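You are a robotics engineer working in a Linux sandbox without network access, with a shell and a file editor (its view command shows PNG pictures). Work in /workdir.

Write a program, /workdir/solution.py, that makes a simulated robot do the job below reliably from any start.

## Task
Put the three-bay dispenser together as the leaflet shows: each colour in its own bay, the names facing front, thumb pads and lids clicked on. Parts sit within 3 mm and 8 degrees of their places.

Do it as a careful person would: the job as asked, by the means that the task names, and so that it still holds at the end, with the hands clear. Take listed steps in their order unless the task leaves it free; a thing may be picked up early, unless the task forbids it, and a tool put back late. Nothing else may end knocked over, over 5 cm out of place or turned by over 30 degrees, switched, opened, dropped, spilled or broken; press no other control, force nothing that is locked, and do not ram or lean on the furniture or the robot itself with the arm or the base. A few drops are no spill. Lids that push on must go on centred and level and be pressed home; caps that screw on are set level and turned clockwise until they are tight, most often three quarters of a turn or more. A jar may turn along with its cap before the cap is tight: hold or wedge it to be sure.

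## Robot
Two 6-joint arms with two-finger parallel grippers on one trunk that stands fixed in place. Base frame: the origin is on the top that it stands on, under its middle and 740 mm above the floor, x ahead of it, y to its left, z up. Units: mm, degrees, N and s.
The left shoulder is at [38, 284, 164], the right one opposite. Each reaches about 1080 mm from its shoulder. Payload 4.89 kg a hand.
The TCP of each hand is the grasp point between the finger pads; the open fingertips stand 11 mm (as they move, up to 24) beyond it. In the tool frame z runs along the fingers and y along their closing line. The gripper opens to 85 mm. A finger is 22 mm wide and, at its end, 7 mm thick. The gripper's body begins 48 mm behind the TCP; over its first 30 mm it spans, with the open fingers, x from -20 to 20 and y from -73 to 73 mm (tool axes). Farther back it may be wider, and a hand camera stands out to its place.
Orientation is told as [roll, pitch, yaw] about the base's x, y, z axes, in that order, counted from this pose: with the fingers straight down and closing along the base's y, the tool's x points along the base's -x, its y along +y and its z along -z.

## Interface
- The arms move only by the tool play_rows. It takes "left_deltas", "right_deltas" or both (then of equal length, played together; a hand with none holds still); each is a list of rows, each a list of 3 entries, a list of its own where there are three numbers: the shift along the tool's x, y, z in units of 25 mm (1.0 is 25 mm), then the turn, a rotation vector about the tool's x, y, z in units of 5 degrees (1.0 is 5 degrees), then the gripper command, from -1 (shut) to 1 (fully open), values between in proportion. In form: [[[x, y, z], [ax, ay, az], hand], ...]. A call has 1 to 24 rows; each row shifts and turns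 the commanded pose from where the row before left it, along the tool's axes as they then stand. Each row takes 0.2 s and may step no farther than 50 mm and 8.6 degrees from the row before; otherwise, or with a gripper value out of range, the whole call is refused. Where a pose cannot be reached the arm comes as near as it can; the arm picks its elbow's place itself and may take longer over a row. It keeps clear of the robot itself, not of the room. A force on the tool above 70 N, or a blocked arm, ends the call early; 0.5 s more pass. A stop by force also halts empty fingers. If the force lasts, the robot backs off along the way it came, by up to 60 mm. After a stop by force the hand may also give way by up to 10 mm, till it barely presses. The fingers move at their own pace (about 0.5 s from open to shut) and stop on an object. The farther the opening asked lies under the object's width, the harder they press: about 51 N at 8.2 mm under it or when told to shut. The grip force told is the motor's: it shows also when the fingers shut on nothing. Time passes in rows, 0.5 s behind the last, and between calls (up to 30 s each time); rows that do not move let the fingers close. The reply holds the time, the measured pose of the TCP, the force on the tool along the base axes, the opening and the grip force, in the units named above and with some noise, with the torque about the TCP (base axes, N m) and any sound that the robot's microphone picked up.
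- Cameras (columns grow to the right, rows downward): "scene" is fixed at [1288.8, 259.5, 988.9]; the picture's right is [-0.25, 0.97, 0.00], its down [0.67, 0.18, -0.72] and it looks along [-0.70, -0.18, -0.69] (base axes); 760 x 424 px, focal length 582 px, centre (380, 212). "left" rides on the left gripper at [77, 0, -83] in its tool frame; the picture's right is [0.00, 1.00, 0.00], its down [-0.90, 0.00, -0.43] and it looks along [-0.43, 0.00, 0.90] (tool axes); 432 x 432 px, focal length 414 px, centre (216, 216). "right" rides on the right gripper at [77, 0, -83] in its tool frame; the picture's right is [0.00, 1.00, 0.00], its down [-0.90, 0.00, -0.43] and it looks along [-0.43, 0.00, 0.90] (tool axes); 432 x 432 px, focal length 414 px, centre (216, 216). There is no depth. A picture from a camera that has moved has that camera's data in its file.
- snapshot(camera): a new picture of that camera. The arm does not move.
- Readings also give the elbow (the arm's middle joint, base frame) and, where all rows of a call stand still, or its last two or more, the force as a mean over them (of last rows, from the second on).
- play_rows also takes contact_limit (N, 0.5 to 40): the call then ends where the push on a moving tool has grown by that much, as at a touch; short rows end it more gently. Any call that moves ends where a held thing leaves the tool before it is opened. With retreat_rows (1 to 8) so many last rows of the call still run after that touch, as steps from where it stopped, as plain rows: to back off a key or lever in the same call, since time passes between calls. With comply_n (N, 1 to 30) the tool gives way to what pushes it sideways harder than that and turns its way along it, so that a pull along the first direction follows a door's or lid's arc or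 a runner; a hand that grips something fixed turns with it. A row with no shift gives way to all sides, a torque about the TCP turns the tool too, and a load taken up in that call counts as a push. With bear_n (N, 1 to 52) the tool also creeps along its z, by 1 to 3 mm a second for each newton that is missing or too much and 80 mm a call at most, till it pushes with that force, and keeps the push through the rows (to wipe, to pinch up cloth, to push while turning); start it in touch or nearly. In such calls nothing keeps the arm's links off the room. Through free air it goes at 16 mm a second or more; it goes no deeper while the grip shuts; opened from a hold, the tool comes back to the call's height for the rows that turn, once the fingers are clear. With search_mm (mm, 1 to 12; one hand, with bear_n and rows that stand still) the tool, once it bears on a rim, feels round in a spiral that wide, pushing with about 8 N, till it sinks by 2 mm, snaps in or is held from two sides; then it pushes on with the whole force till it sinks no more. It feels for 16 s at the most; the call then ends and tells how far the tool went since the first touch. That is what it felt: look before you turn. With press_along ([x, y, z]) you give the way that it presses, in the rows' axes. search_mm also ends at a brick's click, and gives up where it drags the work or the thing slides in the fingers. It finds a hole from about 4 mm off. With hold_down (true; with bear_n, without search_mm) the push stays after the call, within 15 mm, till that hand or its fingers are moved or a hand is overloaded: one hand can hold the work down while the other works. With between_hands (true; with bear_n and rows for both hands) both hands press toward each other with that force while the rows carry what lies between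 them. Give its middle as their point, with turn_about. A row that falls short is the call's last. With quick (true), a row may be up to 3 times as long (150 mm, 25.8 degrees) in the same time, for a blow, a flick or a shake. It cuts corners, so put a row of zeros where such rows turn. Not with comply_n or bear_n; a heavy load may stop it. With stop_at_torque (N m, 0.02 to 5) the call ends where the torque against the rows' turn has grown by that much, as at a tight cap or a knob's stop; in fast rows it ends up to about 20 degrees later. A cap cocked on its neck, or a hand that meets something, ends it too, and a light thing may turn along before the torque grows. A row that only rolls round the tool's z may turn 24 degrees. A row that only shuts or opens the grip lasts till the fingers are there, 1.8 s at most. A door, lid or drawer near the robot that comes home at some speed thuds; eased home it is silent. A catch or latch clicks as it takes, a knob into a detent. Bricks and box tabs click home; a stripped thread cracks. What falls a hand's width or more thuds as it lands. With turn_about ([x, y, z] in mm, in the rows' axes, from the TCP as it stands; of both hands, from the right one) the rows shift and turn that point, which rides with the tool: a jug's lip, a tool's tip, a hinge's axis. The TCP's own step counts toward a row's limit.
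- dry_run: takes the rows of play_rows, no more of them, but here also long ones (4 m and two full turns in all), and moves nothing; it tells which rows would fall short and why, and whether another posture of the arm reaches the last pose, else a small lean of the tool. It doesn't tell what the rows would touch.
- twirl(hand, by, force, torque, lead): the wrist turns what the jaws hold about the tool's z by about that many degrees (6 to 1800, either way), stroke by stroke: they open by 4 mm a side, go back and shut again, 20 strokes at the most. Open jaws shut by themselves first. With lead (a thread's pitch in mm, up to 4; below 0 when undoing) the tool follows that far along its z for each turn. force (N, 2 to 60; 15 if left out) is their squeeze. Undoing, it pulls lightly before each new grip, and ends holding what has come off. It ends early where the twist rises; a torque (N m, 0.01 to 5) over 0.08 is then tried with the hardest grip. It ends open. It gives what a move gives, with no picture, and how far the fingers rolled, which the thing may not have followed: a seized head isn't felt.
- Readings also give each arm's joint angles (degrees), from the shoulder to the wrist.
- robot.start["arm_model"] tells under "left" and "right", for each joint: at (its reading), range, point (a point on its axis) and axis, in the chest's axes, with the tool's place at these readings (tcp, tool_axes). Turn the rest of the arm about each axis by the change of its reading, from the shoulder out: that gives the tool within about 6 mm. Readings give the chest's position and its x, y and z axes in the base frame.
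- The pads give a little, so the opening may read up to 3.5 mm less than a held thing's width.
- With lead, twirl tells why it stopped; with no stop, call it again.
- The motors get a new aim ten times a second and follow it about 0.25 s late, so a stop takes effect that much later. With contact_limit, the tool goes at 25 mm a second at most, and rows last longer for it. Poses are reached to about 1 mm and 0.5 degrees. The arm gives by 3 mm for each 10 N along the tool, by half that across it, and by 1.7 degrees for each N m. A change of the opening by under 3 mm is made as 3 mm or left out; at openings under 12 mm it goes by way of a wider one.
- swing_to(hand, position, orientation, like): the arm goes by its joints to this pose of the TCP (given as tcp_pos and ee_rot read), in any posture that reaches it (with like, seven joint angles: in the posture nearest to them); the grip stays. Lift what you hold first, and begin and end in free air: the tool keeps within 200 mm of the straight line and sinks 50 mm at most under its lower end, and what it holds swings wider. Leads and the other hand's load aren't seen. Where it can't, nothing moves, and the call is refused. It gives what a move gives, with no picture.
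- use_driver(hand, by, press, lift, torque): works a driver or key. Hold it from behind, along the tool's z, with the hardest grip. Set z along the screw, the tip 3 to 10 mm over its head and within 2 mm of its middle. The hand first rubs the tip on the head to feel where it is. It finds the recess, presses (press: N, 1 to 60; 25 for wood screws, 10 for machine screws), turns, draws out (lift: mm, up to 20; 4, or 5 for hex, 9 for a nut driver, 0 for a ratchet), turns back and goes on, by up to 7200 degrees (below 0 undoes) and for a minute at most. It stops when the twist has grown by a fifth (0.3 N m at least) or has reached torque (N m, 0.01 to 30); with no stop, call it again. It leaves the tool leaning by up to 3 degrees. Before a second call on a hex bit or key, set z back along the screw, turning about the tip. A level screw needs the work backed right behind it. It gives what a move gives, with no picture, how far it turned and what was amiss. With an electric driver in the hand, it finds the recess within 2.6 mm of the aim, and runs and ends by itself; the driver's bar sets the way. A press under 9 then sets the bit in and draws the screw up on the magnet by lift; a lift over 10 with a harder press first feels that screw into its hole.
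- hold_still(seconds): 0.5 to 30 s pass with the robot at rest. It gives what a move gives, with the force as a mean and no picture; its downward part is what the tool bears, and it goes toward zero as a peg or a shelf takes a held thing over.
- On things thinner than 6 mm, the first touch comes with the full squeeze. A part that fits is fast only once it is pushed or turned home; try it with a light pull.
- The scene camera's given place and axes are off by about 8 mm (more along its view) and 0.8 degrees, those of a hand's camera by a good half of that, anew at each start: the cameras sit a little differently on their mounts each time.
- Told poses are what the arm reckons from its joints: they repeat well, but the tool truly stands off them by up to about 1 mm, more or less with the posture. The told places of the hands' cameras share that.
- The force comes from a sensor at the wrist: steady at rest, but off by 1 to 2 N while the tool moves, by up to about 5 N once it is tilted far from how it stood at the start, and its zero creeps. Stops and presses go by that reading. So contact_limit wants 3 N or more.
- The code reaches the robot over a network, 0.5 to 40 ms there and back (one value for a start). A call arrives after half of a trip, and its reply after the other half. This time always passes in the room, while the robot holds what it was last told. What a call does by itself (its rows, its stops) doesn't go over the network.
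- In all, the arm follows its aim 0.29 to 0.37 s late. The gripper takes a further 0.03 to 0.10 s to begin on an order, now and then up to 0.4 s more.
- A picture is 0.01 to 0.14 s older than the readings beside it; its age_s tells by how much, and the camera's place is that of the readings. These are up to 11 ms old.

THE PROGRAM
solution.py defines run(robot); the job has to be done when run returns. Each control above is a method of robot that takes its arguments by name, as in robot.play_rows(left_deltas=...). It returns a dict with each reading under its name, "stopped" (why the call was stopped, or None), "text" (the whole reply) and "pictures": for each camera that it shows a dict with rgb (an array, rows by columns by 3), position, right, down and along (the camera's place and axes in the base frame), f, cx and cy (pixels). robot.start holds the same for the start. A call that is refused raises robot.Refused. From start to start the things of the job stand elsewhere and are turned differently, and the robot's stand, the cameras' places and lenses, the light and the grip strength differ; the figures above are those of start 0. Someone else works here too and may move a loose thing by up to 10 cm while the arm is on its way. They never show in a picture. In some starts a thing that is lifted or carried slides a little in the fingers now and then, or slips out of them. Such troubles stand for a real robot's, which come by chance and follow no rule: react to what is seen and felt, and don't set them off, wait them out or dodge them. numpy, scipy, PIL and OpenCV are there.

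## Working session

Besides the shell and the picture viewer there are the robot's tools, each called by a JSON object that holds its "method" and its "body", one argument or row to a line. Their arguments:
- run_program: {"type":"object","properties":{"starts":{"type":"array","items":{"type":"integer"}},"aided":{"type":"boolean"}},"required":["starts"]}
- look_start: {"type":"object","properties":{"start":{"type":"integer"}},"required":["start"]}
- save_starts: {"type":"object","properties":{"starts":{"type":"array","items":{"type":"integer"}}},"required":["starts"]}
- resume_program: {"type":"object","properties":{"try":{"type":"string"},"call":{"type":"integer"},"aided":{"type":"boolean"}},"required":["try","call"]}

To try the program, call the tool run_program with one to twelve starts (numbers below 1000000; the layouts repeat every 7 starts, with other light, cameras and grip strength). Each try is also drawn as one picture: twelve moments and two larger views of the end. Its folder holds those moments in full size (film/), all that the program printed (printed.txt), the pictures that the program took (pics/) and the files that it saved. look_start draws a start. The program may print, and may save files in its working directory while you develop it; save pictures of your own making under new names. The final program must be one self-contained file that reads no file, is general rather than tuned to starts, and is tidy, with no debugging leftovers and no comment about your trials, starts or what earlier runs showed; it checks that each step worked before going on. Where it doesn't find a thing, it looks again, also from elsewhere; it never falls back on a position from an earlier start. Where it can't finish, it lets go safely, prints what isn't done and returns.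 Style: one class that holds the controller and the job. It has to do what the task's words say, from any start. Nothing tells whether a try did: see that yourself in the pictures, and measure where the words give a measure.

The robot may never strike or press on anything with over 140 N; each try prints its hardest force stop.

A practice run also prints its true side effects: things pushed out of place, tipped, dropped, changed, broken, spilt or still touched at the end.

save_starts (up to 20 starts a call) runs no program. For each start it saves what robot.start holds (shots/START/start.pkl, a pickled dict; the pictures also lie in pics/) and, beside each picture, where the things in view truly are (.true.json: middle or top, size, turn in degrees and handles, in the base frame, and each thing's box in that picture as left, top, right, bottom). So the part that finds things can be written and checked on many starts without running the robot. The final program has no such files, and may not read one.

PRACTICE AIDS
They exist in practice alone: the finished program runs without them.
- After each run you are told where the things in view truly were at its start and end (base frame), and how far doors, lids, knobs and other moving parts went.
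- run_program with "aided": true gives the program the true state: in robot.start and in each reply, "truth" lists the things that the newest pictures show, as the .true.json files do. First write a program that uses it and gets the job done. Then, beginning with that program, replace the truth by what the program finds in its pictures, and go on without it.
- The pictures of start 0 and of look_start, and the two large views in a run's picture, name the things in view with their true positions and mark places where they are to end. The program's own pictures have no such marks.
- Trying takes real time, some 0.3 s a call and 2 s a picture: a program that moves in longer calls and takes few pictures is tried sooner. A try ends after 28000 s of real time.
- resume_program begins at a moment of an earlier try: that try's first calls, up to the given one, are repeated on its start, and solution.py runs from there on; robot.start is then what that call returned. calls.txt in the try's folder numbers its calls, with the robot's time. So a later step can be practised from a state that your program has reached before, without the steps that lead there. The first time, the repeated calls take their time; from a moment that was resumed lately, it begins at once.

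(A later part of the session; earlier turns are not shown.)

View /tmp/m.png

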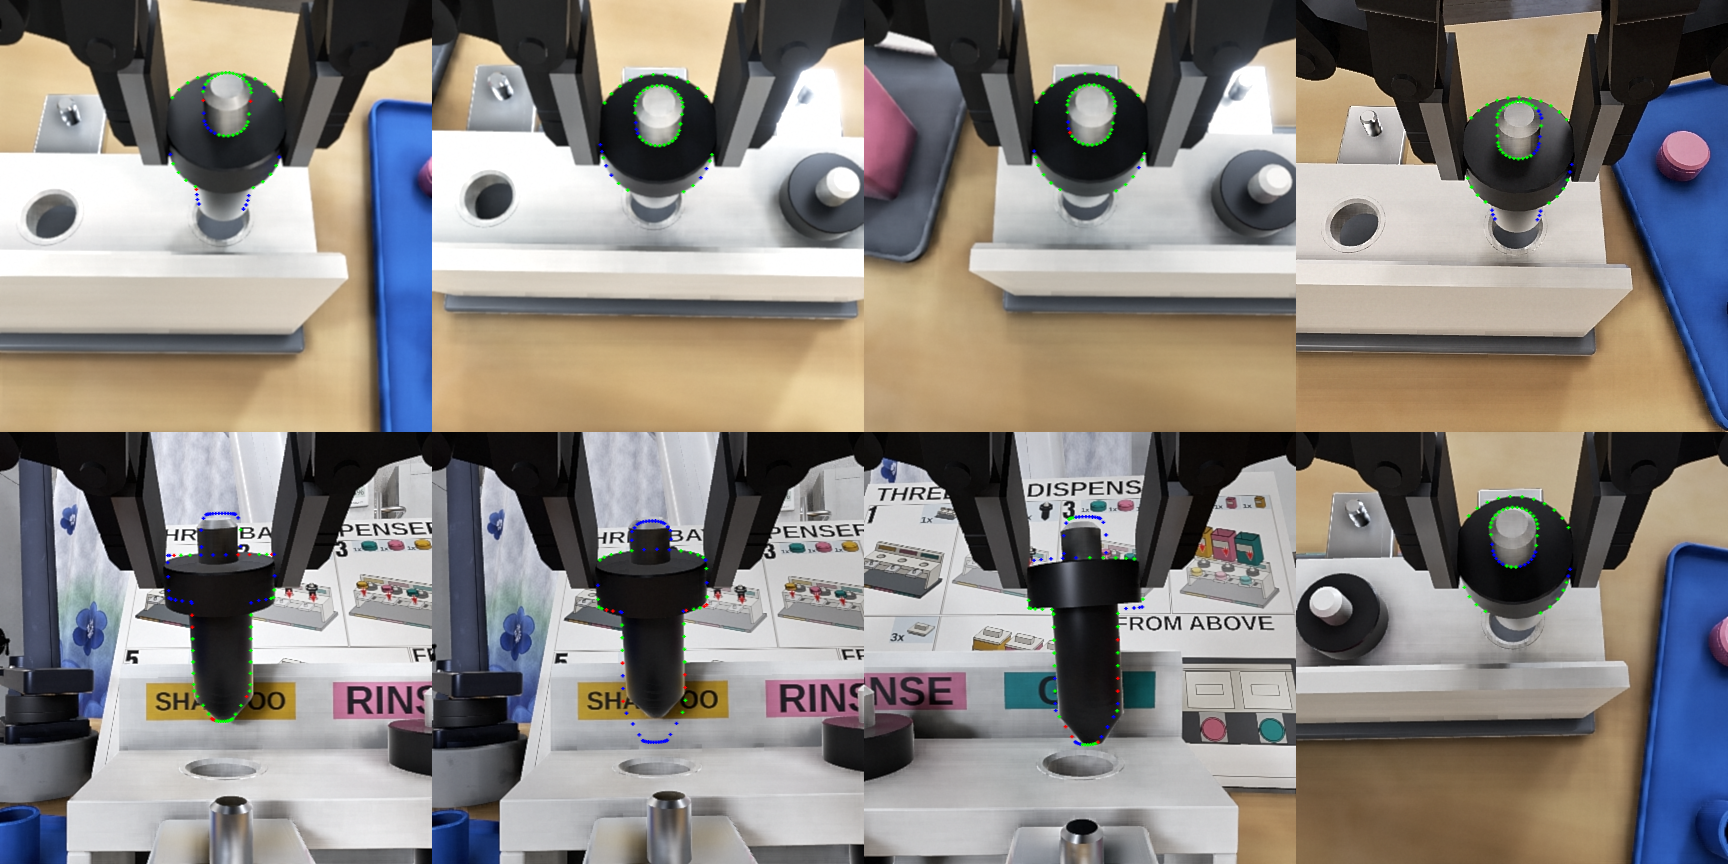

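```bash
cd /workdir && wc -l src/* && cat build.sh && cat src/a_geometry.py
```

```text
  445 src/a_geometry.py
   49 src/b_pictures.py
  142 src/c_motion.py
  185 src/d_seeing.py
  250 src/e_finding.py
  315 src/f_job.py
 1386 total
#!/bin/bash
# ./build.sh [extra files appended for development]
cd /workdir; cat src/a_* src/b_* src/c_* src/d_* src/e_* src/f_* "$@" > solution.py; python3 -m py_compile solution.py && wc -l solution.py; rm -rf __pycache__
"""Puts the three-bay dispenser together with the right arm and its hand camera.

Things are modelled as groups of convex solids. The same models serve to find
things in pictures, to measure their poses and to keep the hand clear of them.
Poses are 4 x 4 matrices in the base frame; units are mm, degrees and N.
A step that goes wrong raises RuntimeError; the table is then surveyed afresh.
"""
from functools import lru_cache
from itertools import permutations, product
from types import SimpleNamespace as Record

import cv2
import numpy as np
from scipy.spatial.transform import Rotation

UP = np.array([0.0, 0.0, 1.0])
FINGERS_DOWN = np.diag([-1.0, 1.0, -1.0, 1.0])
COLOURS = ("yellow", "pink", "teal")


# ---- Poses ----

def shift(x=0.0, y=0.0, z=0.0):
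    pose = np.eye(4)
    pose[:3, 3] = x, y, z
    return pose


def turn(x=0.0, y=0.0, z=0.0):
    """The pose turned by a rotation vector."""
    pose = np.eye(4)
    pose[:3, :3] = cv2.Rodrigues(np.radians([x, y, z], dtype=float))[0]
    return pose


def inverse(pose):
    return np.linalg.inv(pose)


def carry(pose, points):
    return np.asarray(points) @ pose[:3, :3].T + pose[:3, 3]


def change(start, goal):
    """The shift and the rotation vector that lead from start to goal, in the axes of start."""
    pose = inverse(start) @ goal
    return pose[:3, 3], Rotation.from_matrix(pose[:3, :3]).as_rotvec(degrees=True)


def apart(one, other):
    """The distance and the angle between two poses."""
    return np.linalg.norm(change(one, other), axis=1)


def lean(pose):
    """The angle between a pose's z axis and the vertical."""
    return np.degrees(np.arccos(np.clip(pose[2, 2], -1, 1)))


def yaw(pose):
    return np.degrees(np.arctan2(pose[1, 0] - pose[0, 1], pose[0, 0] + pose[1, 1]))


def unit(vectors):
    return vectors / (np.linalg.norm(vectors, axis=-1, keepdims=True) + 1e-12)


def ramp(values, low, high):
    return np.clip((values - low) / (high - low), 0, 1)


# ---- Solids ----

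def disc(radius):
    angles = np.radians(np.arange(0, 360, 12))
    return radius * np.c_[np.cos(angles), np.sin(angles)]


def oblong(width, depth, corner=0.0):
    signs = np.array([[1, 1], [-1, 1], [-1, -1], [1, -1]])
    if not corner:
        return signs * [width / 2, depth / 2]
    angles = np.radians(90 * np.arange(4)[:, None] + [10, 45, 80])
    arcs = corner * np.stack([np.cos(angles), np.sin(angles)], -1)
    return (arcs + (signs * [width / 2 - corner, depth / 2 - corner])[:, None]).reshape(-1, 2)


def solid(colour, outline, heights, scales=1.0, at=(0, 0), pitch=3.5, printed=False, sunk=False):
    """A convex solid lofted from an outline: its face planes and points along its edges.

    A colour of None marks a solid whose edges are of no use in pictures; a sunk one hides in its holder.
    """
    count, levels = len(outline), len(heights)
    scales = np.broadcast_to(scales, levels)
    rings = np.array([np.c_[outline * s + at, np.full(count, z)] for z, s in zip(heights, scales)])
    ahead = np.roll(rings, -1, axis=1)
    sides = unit(np.cross(ahead[:-1] - rings[:-1], rings[1:] - rings[:-1])).reshape(-1, 3)
    normals = np.vstack([sides, -UP, UP])
    offsets = (rings.reshape(-1, 3) @ normals.T).max(0)
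    faces = np.arange(len(sides)).reshape(-1, count)
    stacked = np.vstack([np.full(count, len(sides)), faces, np.full(count, len(sides) + 1)])
    starts = np.vstack([*rings, *rings[:-1]])
    spans = np.vstack([*(ahead - rings), *(rings[1:] - rings[:-1])])
    pairs = np.c_[np.r_[stacked[:-1].ravel(), faces.ravel()],
                  np.r_[stacked[1:].ravel(), np.roll(faces, 1, axis=1).ravel()]]
    shares = np.maximum(1, np.linalg.norm(spans, axis=1) // pitch).astype(int)
    edge = np.repeat(np.arange(len(spans)), shares)
    along = np.concatenate([(np.arange(n) + 0.5) / n for n in shares])
    middle = rings.mean((0, 1))
    return Record(colour=colour, printed=printed, sunk=sunk, normals=normals, offsets=offsets, middle=middle,
                  corners=rings.reshape(-1, 3), radius=np.linalg.norm(rings - middle, axis=2).max(), pairs=pairs[edge],
                  points=starts[edge] + spans[edge] * along[:, None], tangents=unit(spans[edge]))


def block(colour, xs, ys, zs, **more):
    return solid(colour, oblong(np.ptp(xs), np.ptp(ys)), zs, at=(np.mean(xs), np.mean(ys)), **more)


def placed(body, pose):
    """A copy of a solid, moved by a pose."""
    normals = body.normals @ pose[:3, :3].T
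    return Record(**{**vars(body), "normals": normals, "offsets": body.offsets + normals @ pose[:3, 3],
                     "corners": carry(pose, body.corners), "middle": carry(pose, body.middle),
                     "points": carry(pose, body.points), "tangents": body.tangents @ pose[:3, :3].T})


def thing(kind, solids, pose=None, colour=None):
    corners = np.vstack([body.corners for body in solids])
    return Record(kind=kind, colour=colour, solids=solids, pose=pose, corners=corners,
                  points=np.vstack([body.points for body in solids]), middle=(corners.min(0) + corners.max(0)) / 2)


def posed(item, pose):
    return Record(**{**vars(item), "pose": pose})


def centre(item):
    return carry(item.pose, item.middle)


def lowest(item, pose):
    return carry(pose, item.corners)[:, 2].min()


def resting(item, attitude, level):
    """The pose in which a thing of this attitude rests on a level, with its middle over the origin."""
    return shift(*-carry(attitude, item.middle)[:2], level - lowest(item, attitude)) @ attitude


def first_hits(eye, rays, things):
    """For each ray from the eye: the solid that it meets first (or None) and how far off."""
    met, depth = np.full(len(rays), None), np.full(len(rays), np.inf)
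    for item in things:
        origin, local = carry(inverse(item.pose), eye), rays @ item.pose[:3, :3]
        for body in item.solids:
            toward = body.middle - origin
            near = np.flatnonzero((local @ toward) ** 2 > toward @ toward - body.radius ** 2)
            if not len(near):
                continue
            slope = local[near] @ body.normals.T + 1e-12
            crossing = (body.offsets - body.normals @ origin) / slope
            enter = np.where(slope < 0, crossing, -np.inf).max(1)
            leave = np.where(slope > 0, crossing, np.inf).min(1)
            hit = (enter < leave) & (enter > 0) & (enter < depth[near])
            met[near[hit]], depth[near[hit]] = body, enter[hit]
    return met, depth


def gap(points, things, enough):
    """The least distance from the points to the things, or `enough` if there is more."""
    for item in things:
        local = carry(inverse(item.pose), points)
        local = local[((local > item.corners.min(0) - enough) & (local < item.corners.max(0) + enough)).all(1)]
        for body in item.solids if len(local) else ():
            enough = min(enough, (local @ body.normals.T - body.offsets).max(1).min())
    return enough


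def headroom(points, things, floor):
    """How far the points must rise to pass well above a floor and above the things."""
    rise = max(0, floor + 10 - points[:, 2].min())
    while gap(points + (rise - 10) * UP, things, 7) < 7:
        rise += 8
    return rise


# ---- The things of the job ----

# The frame's x runs along the bays and its front is -y. Parts stand on their own z = 0.
BAYS = (-70.0, 0.0, 70.0)
HOLE_Y, STUD_Y = 12.8, -39.2
ROUND = range(0, 360, 30)

# The parts, in the leaflet's order.
#   seat: y and z in the frame;  spins: turns about its axis that leave the part the same;
#   lead: from how far above its seat it can touch;  slack: from how far it goes the rest of the way by itself;
#   hover: y and z from the seat, for the last look;
#   push: the force that it gets while gripped;  clicks: whether it has to be clicked on;
#   above: the fingers' widths and headings, and the heights from and to which they cover it, coming from its top;
#   below: the same, coming from its foot;  across: widths, headings and a height, coming from its side (best first);
#   skews: how far aslant the fingers may come, so that they rock it as they shut;
#   falls: lean and roll in which it can come to lie;  halts: leans at which it is set down while it is turned over;
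#   hollow: height, outward sign and outline of an opening, and how much larger the rim around it is.
COLLAR, STEM, PAD = ([(width, heading) for heading in ROUND] for width in (33.4, 19, 30))
WALLS, PLATE = ([(deep, 0), (deep, 180), (wide, 90), (wide, 270)] for deep, wide in ((50.5, 58.6), (50, 58)))
PARTS = {
    "pump": Record(seat=(HOLE_Y, 38), spins=ROUND, lead=42, slack=26, hover=(0, 50), push=8, clicks=False,
                   above=(COLLAR, 54, 44.5), below=(COLLAR, 41, 52), across=[(COLLAR, 47.5), (STEM, 24)],
                   skews=[-15, 15], falls=[(77, 0), (99, 0)], halts=[77], hollow=None),
    "pad": Record(seat=(STUD_Y, 76.5), spins=ROUND, lead=11, slack=4, hover=(-28, 25), push=18, clicks=True,
                  above=(PAD, 16, 3.5), below=(PAD, 1, 13.5), across=[(PAD, 8.5)],
                  skews=[-15, 15], falls=[(87, 0), (60, 0), (33, 0)], halts=[87], hollow=(0, -1, disc(3.5), 3)),
    "chamber": Record(seat=(HOLE_Y, 92), spins=[0], lead=13, slack=4, hover=(-4, 34), push=14, clicks=False,
                      above=(WALLS, 88, 72), below=(WALLS, 12, 28), across=[(WALLS, 50), (WALLS, 20), (WALLS, 80)],
                      skews=[-22, -12, 12, 22], falls=[(90, 0), (90, 90), (50, 0), (50, 90)], halts=[90],
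                      hollow=(100, 1, oblong(44, 36, 18), 1.35)),
    "lid": Record(seat=(HOLE_Y, 185), spins=[0, 180], lead=8, slack=4, hover=(0, 26), push=22, clicks=True,
                  above=([(14, 0), (14, 180)], 23, 12.5), below=(PLATE, 6, 20), across=[(PLATE, 10)],
                  skews=[-14, 14], falls=[(144, 90), (135, 0), (180, 0)], halts=[30, 45, 60], hollow=None),
}
TRAYS = (("pump", "pad"), ("chamber", "lid"))


def frame_solids(colours):
    solids = [block(None, (-115, 115), (-57.5, 57.5), (0, 12), pitch=10),
              block("white", (-108, 108), (38.5, 49.1), (12, 111.4), pitch=6),
              block("white", (-108.2, 108.2), (-17.5, 38.5), (68, 78.3), pitch=6),
              block("white", (-108.2, -102.3), (-17.5, 38.5), (12, 68), pitch=6),
              block("white", (102.3, 108.2), (-17.5, 38.5), (12, 68), pitch=6)]
    for x, colour in zip(BAYS, colours):
        solids += [solid("black", disc(10.1), (78.2, 78.4), at=(x, HOLE_Y)),
                   block(colour, (x - 27.7, x + 27.7), (38.4, 39), (91, 103.2), printed=True),
                   block(None, (x - 16, x + 16), (-55, -17.5), (68, 76), pitch=10),
                   solid(None, oblong(8, 8), (76, 86), at=(x, STUD_Y))]
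    return solids


def make_part(kind, colour):
    if kind == "pump":
        solids = [solid("black", disc(9.5), (0, 10, 41), (0.4, 1, 1), sunk=True),
                  solid("black", disc(16.7), (41, 54)),
                  solid("white", disc(6.1), (54, 64, 66), (1, 1, 0.75))]
    elif kind == "pad":
        solids = [solid(colour, disc(15), (0, 14.6, 17), (1, 1, 0.86))]
    elif kind == "chamber":
        solids = [solid(colour, oblong(58.6, 50.5, 4.2), (0, 1, 97.8, 100), (0.98, 1, 1, 0.92)),
                  block("not " + colour, (-24, 24), (-25.4, -24), (48.4, 75.6), printed=True)]
    else:
        solids = [solid("white", oblong(50.7, 43.3, 2), (0, 7)),
                  solid("white", oblong(58, 50, 2.3), (7, 10.2)),
                  solid("white", oblong(36, 14, 3), (10.2, 22, 25), (1, 1, 0.8))]
    return thing(kind, solids, colour=colour)


def make_sleeve(pump):
    """The sleeve in which a pump stands on its tray."""
    return thing("sleeve", [solid(None, disc(14.5), (0, 32))], at_height(pump.pose, 0))


def make_tray(parts):
    """What is known to be flat tray, from the parts that stand on it: its outline and some spots within."""
    corners = np.vstack([carry(part.pose, part.corners)[:, :2] for part in parts])
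    return Record(outline=cv2.convexHull(corners.astype(np.float32)),
                  spots=[(centre(one) + centre(other))[:2] / 2 for one, other in product(parts, parts)])


def margin(points, trays):
    """How far the points keep from the rim of the tray that they are on."""
    return 15 + max(min(cv2.pointPolygonTest(tray.outline, (float(x), float(y)), True) for x, y, _ in points)
                    for tray in trays)


def make_leaflet():
    return thing("leaflet", [placed(block("white", (-210, 210), (0, 4), (0, 303), pitch=12), turn(x=-30))])


def rests(item, level=3.0, fallen=False):
    """The poses in which a thing can stand, or lie after a fall, over the origin."""
    spec = PARTS.get(item.kind)
    if fallen:
        attitudes = [turn(z=a) @ turn(y=tip) @ turn(z=roll) for tip, roll in spec.falls for a in range(0, 360, 12)]
    elif spec:
        attitudes = [turn(z=a) for a in ([0] if spec.spins is ROUND else range(0, 180, 10))]
    else:
        attitudes = [turn(z=a) for a in range(0, 360, 6)]
    return [resting(item, attitude, level) for attitude in attitudes]


def levelled(part):
    """A part's pose; a round one is spun so that its y axis lies level."""
    spin = np.degrees(np.arctan2(part.pose[2, 1], part.pose[2, 0]))
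    return part.pose @ turn(z=spin) if PARTS[part.kind].spins is ROUND and lean(part.pose) > 1 else part.pose


def look_alikes(part):
    """The poses in which a part would have the same contour as it has now."""
    if not PARTS[part.kind].hollow:
        return [part.pose]
    flips = [turn(), turn(y=180)] + ([turn(z=180), turn(x=180)] if part.kind == "chamber" else [])
    return [part.pose @ shift(*part.middle) @ flip @ shift(*-part.middle) for flip in flips]


def mismatch(item, one, other):
    """The distance and the angle between two poses of a thing, as far as they make a difference."""
    spins = PARTS[item.kind].spins if item.kind in PARTS else [0]
    angle = lean(inverse(one) @ other) if spins is ROUND else min(apart(one, other @ turn(z=a))[1] for a in spins)
    return np.linalg.norm(carry(one, item.middle) - carry(other, item.middle)), angle


def alike(item, one, other, distance=15, angle=30):
    return np.less(mismatch(item, one, other), (distance, angle)).all()


# ---- The hand and the arm ----

def finger_reach(opening):
    """How far the fingertips stand beyond the TCP."""
    return np.interp(opening, (0, 30, 50, 70, 85), (24.3, 23.8, 21.4, 16.5, 11))


def make_hand(opening, pose=None):
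    """The gripper with its camera and wrist, in the tool frame."""
    tip, half = finger_reach(opening), opening / 2
    solids = [block("black", (-20, 20), (-45, 45), (-75, -48), pitch=9),
              block("black", (-38, 38), (-45, 45), (-150, -70), pitch=9),
              block("black", (38, 98), (-25, 25), (-118, -98), pitch=9),
              block("black", (62, 98), (-25, 25), (-98, -84), pitch=9),
              block("black", (-55, -38), (-20, 20), (-121, -83), pitch=9),
              solid("black", oblong(90, 90, 40), (-260, -150), pitch=20)]
    for side in (-1, 1):
        solids += [block("black", (-11, 11), side * np.array([half, half + 8]), (tip - 38, tip), pitch=5),
                   block("black", (-14, 14), side * np.array([half + 7, half + 20]), (tip - 48, tip - 22), pitch=6),
                   block("black", (-20, 20), side * np.array([half + 4, half + 31]), (-75, tip - 48), pitch=8)]
    return thing("hand", solids, pose)


@lru_cache
def hand_points(opening):
    return make_hand(opening).points


def grasps(part, spare=16, places=1, past=5):
    """The ways to take a part: the tool's pose in the part's frame as it holds it and as it comes to it.

    Grasps from the side are offered at so many places along it, with the fingertips so far past its axis.
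    """
    spec = PARTS[part.kind]
    ways = [(grips, tilt, level, past)
            for (grips, level), tilt in product(spec.across[:places], (75, 90, 105, 255, 270, 285))]
    for (grips, first, last), tilts in ((spec.above, range(-60, 61, 10)), (spec.below, range(120, 241, 15))):
        ways += [(grips, tilt, first, (abs(last - first) - 11 * abs(np.sin(angle))) / abs(np.cos(angle)))
                 for tilt, angle in zip(tilts, np.radians(tilts))]
    for grips, tilt, level, depth in ways:
        for width, heading in grips:
            pose = turn(z=heading) @ shift(z=level) @ turn(y=tilt) @ FINGERS_DOWN @ shift(z=depth - finger_reach(width))
            yield Record(holding=pose, coming=pose, width=width, opening=width + spare, tilt=tilt, skew=0)


def awkward_grasps(part):
    """Ways to take a part that is hemmed in or far off: with little room to spare, near its ends, or aslant."""
    for grasp in grasps(part, spare=8, places=3, past=3):
        yield grasp
        tips = part.pose @ grasp.holding @ shift(z=finger_reach(grasp.width))
        for skew in PARTS[part.kind].skews if tips[2, 2] < -0.5 else ():
            axis = unit(np.cross(tips[:3, 1], UP))
            rocked = shift(*tips[:3, 3]) @ turn(*axis * skew) @ shift(*-tips[:3, 3]) @ part.pose
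            rocked = shift(z=lowest(part, part.pose) - lowest(part, rocked)) @ rocked
            coming = inverse(part.pose) @ rocked @ grasp.holding
            for opening in np.arange(grasp.opening, min(85, grasp.opening + 20), 6):
                if gap(carry(part.pose @ coming, hand_points(opening)), [part], 2.5) >= 2.5:
                    yield Record(**{**vars(grasp), "coming": coming, "opening": opening, "skew": skew})
                    break


def tool_pose(reply, side):
    pose = shift(*reply[f"{side}_tcp_pos"])
    pose[:3, :3] = Rotation.from_euler("xyz", reply[f"{side}_ee_rot"], degrees=True).as_matrix()
    return pose @ FINGERS_DOWN


def make_arm(start, side):
    model, chest = start["arm_model"][side], np.array(start["chest position"])
    turning = np.ptp(model["range"], axis=1) > 1
    at, limits, points, axes = (np.array(model[key], float)[turning] for key in ("at", "range", "point", "axis"))
    return Record(rest=at, limits=limits, points=points + chest, axes=unit(axes), tool=tool_pose(start, side))


def forward(arm, angles):
    """The tool's pose at these joint angles, with a point on each joint's axis and that axis."""
    pose, points, axes = np.eye(4), [], []
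    for point, axis, angle in zip(arm.points, arm.axes, angles - arm.rest):
        points.append(carry(pose, point))
        axes.append(pose[:3, :3] @ axis)
        pose = pose @ shift(*point) @ turn(*axis * angle) @ shift(*-point)
    return pose @ arm.tool, np.array(points), np.array(axes)


def bearing(arm, point):
    return np.degrees(np.arctan2(*(point[:2] - arm.points[0, :2])[::-1]))


def joint_angles(arm, goal):
    """The joint angles that bring the tool to a pose in the arm's usual posture, or None."""
    angles = arm.rest.copy()
    swing = bearing(arm, goal[:3, 3]) - bearing(arm, arm.tool[:3, 3])
    angles[0] += swing * arm.axes[0, 2]
    angles[5] += (yaw(goal @ inverse(arm.tool)) - swing) * arm.axes[5, 2]
    for _ in range(25):
        pose, points, axes = forward(arm, angles)
        offset, rotation = np.array(change(pose, goal)) @ pose[:3, :3].T
        error = np.r_[offset, 200 * np.radians(rotation)]
        if np.linalg.norm(error) < 1:
            return np.r_[angles[:5], (angles[5] + 180) % 360 - 180]
        slopes = np.c_[np.cross(axes, pose[:3, 3] - points), 200 * axes]
        step = np.degrees(np.linalg.solve(slopes @ slopes.T + 100 * np.eye(6), slopes @ error))
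        angles += step * min(1, 20 / np.abs(step).max())
    return None


def strain(arm, angles):
    """A cost that grows toward the joints' limits and toward a stretched elbow."""
    if angles is None:
        return np.inf
    margins = np.r_[angles - arm.limits[:, 0], arm.limits[:, 1] - angles, angles[2] - 25]
    return np.inf if margins.min() < 4 else 3 * (ramp(margins, 25, 4) ** 2).sum()


def paced(poses, step):
    """Poses a row apart along a chain of poses, with half steps at both ends."""
    changes = [change(one, other) for one, other in zip(poses, poses[1:])]
    lengths = [max(np.linalg.norm(offset) / step, np.linalg.norm(rotation) / 8) for offset, rotation in changes]
    marks = np.r_[0, np.cumsum(np.add(lengths, 1e-6))]
    count = int(np.ceil(marks[-1]))
    places = np.interp((np.arange(count) + 0.5) / count * marks[-1], marks, np.arange(len(marks)))
    return [poses[int(p)] @ shift(*p % 1 * changes[int(p)][0]) @ turn(*p % 1 * changes[int(p)][1])
            for p in places] + [poses[-1]]


def rows_through(poses, opening):
    changes = (change(one, other) for one, other in zip(poses, poses[1:]))
    return [[(offset / 25).tolist(), (rotation / 5).tolist(), opening / 42.5 - 1] for offset, rotation in changes]


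def at_height(pose, height):
    return shift(z=height - pose[2, 3]) @ pose
```

```bash
cd /workdir && cat src/b_pictures.py src/c_motion.py
```

```text
# ---- Pictures ----

# For each colour: its hue, how far that may stray, and the saturations between which it begins to count.
TINTS = {"yellow": (46, 22, 0.4, 0.8), "pink": (330, 32, 0.05, 0.22), "teal": (178, 22, 0.2, 0.45)}


def white_balance(pictures):
    """Channel gains that make the whitest things in the pictures neutral."""
    pixels = np.vstack([np.reshape(picture["rgb"], (-1, 3)) for picture in pictures]).astype(np.float32)
    pixels = pixels[pixels.max(1) < 250]
    white = pixels[pixels.min(1) >= np.percentile(pixels.min(1), 97)].mean(0)
    return np.clip(white.mean() / white, 0.88, 1.12)


def colour_maps(image):
    """For each colour a picture that is high where that colour shows."""
    hue, saturation, value = cv2.split(cv2.cvtColor(cv2.GaussianBlur(image, (0, 0), 0.8), cv2.COLOR_RGB2HSV))
    chroma = saturation * value
    maps = {"white": np.log(np.maximum(value - chroma, 0.25) / 0.25) * ramp(saturation, 0.5, 0.25),
            "black": np.log(0.7 / np.clip(value + chroma, 0.1, 0.7))}
    for colour, (middle, width, pale, full) in TINTS.items():
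        off = np.abs((hue - middle + 180) % 360 - 180)
        pure = ramp(off, width + 10, width) * ramp(saturation, pale, full) * np.log1p(chroma / 0.02) / 5
        maps[colour] = pure * (0.7 + 0.5 * value) + 0.4 * ramp(off, width + 40, width + 10) * ramp(chroma, 0, 0.12)
        maps["not " + colour] = -maps[colour]
    return maps


def sample(image, pixels):
    """The picture's values at a two-dimensional array of pixel positions."""
    return cv2.remap(image, pixels.astype(np.float32), None, cv2.INTER_LINEAR, borderMode=cv2.BORDER_REPLICATE)


def camera_pose(picture):
    left, _, right = np.linalg.svd(np.c_[picture["right"], picture["down"], picture["along"]])
    pose = shift(*picture["position"])
    pose[:3, :3] = left @ right
    return pose


def make_view(picture, hand, gains):
    raw = np.asarray(picture["rgb"], np.float32) / 255
    image = np.minimum(raw * gains / gains.min(), 1).astype(np.float32)
    lab = cv2.cvtColor(image, cv2.COLOR_RGB2Lab)
    return Record(told=camera_pose(picture), f=picture["f"], centre=np.array([picture["cx"], picture["cy"]]) - 0.5,
                  size=np.array(raw.shape[1::-1]), lab=cv2.GaussianBlur(lab, (0, 0), 0.7),
                  maps=colour_maps(image), picture=picture, hand=hand, found={})


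# ---- The controller ----

# Places on the table that the camera is aimed at in a survey; the first three are always looked at.
SWEEP = ((230, -190), (390, 30), (560, 270), (420, 200), (600, 60), (200, -20), (440, -190), (700, 330), (380, 400))
MOST_SETBACKS = 24


class Assembler:
    def __init__(self, robot):
        self.robot = robot
        self.arm = make_arm(robot.start, "right")
        self.held, self.clicked = None, False
        self.note(robot.start)
        self.aim, self.home, self.opening = self.tool, shift(z=60) @ self.tool, 85
        self.mount = inverse(self.tool) @ camera_pose(robot.start["pictures"]["right"])
        self.mount_error, self.gains = np.eye(4), None
        self.stands = [make_arm(robot.start, "left").points[0], self.arm.points[0], robot.start["chest position"]]
        self.frame, self.leaflet, self.colours = None, None, [None] * 3
        self.seats = [Record(kind=kind, bay=bay, part=None, pose=None, tries=0) for kind in PARTS for bay in range(3)]
        self.loose, self.sleeves, self.trays, self.troubled_places, self.failed_tools = [], [], [], [], []

    def around(self, *without):
        """The known things, but for these and the held one."""
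        return [item for item in (self.frame, self.leaflet, *self.sleeves, *self.loose)
                if item and not any(item is other for other in (self.held, *without))]

    # ---- Moving ----

    def note(self, reply):
        self.clicked |= "snap" in str(reply.get("heard"))
        if "right_tcp_pos" in reply:
            self.tool = tool_pose(reply, "right")
            self.force = np.array(reply["right_ft_force"])
            self.width = reply["right_gripper_width"]
        if self.held:
            self.held.pose = self.tool @ self.held.hold

    def play(self, poses, **options):
        """Lead the tool through poses. Returns False if it was stopped on the way."""
        rows = rows_through([self.aim, *poses], self.opening)
        for first in range(0, len(rows), 24):
            reply = self.robot.play_rows(right_deltas=rows[first:first + 24], **options)
            self.note(reply)
            stopped = reply["stopped"] or ""
            self.aim = self.tool if stopped else poses[:first + 24][-1]
            if self.held and ("left the tool" in stopped or self.width < self.held.width - 4):
                self.feel_grip()
            if stopped:
                return False
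        return True

    def feel_grip(self):
        """After a slip, tell whether the fingers have caught the part by a narrower place or have lost it."""
        self.note(self.robot.hold_still(seconds=0.5))
        part, self.held.width = self.held, self.width
        if self.width < 5:
            self.held = None
            raise RuntimeError(f"the {part.kind} slipped out of the fingers")

    def glide(self, *legs, step=45, **options):
        """Go through free air along chains of poses. Returns whether the end was reached."""
        self.aim, poses = self.tool, [self.tool]
        for leg in legs:
            chain = [poses[-1], *leg]
            if len(leg) > 1 or apart(*chain).max() > 0.1:
                poses += paced(chain, step)
        if not self.play(poses[1:], **options):
            raise RuntimeError("the hand met something")
        return np.all(apart(self.tool, poses[-1]) < (8, 4))

    def move(self, *legs, **options):
        if not self.glide(*legs, **options):
            raise RuntimeError("the arm fell short")

    def settle(self, goal):
        """Go a short way and trim what is left."""
        for _ in range(3):
            if np.all(apart(self.tool, goal) < (0.45, 0.4)):
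                break
            self.move([goal], step=12)

    def set_fingers(self, opening):
        self.opening = opening
        self.play([self.aim])

    def passable(self, poses):
        """Ask the robot whether the tool can go through these poses."""
        try:
            reply = self.robot.dry_run(right_deltas=rows_through([self.tool, *poses], self.opening))
        except self.robot.Refused:
            return False
        return "fall short" not in reply["text"]

    def route(self, goal, floor=45):
        """A way from above the tool to above a goal that clears a floor and all known things, or None.

        A part is carried just over the trays' rims, as far as nothing is in the way.
        """
        first, last = joint_angles(self.arm, self.tool), joint_angles(self.arm, goal)
        if first is None or last is None:
            return None
        points = hand_points(round(max(self.width, self.opening)))
        if self.held:
            points, floor = np.vstack([points, carry(self.held.hold, self.held.points)]), 12
        way = [self.tool, *(forward(self.arm, angles)[0] for angles in np.linspace(first, last, 41)[1:-1]), goal]
        heights = np.array([pose[2, 3] + headroom(carry(pose, points), self.around(), floor) for pose in way])
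        heights = np.minimum(np.maximum.accumulate(heights), np.maximum.accumulate(heights[::-1])[::-1])
        shares = np.linspace(0, 1, len(way))
        heights = (heights - 300 * np.abs(shares - shares[:, None])).max(1)
        for arch in (0, 60, 140):
            raised = [at_height(pose, z) for pose, z in zip(way, heights + arch * np.sin(np.pi * shares))]
            if self.passable([*raised[::2], goal]):
                return raised
        return None

    def travel(self, goal, way=None):
        """Go up, across and down; where there is no direct way, go by way of the home pose."""
        step = 25 if self.held else 45
        for target in (goal, goal, self.home, goal):
            way = way or self.route(target)
            if way and self.glide(way[:1], way[1:], step=step) and target is goal:
                self.move([goal], step=step)
                return
            way = None
        raise RuntimeError("the arm finds no way to where it should go")

    def go_home(self):
        self.travel(self.home.copy(), self.route(self.home, floor=120))

    def park_left_arm(self):
        """Raise the left hand and draw it back over its own base, out of the right arm's way."""
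        arm = make_arm(self.robot.start, "left")
        angles = arm.rest.copy()
        angles[1:4] = -18, 48, 30
        raised = at_height(arm.tool, max(480, arm.tool[2, 3]))
        parked = forward(arm, angles)[0]
        rows = rows_through([arm.tool, *paced([arm.tool, raised], 45), *paced([raised, parked], 45)], 85)
        for first in range(0, len(rows), 24):
            if self.robot.play_rows(left_deltas=rows[first:first + 24])["stopped"]:
                raise RuntimeError("the left arm could not be drawn back")
```

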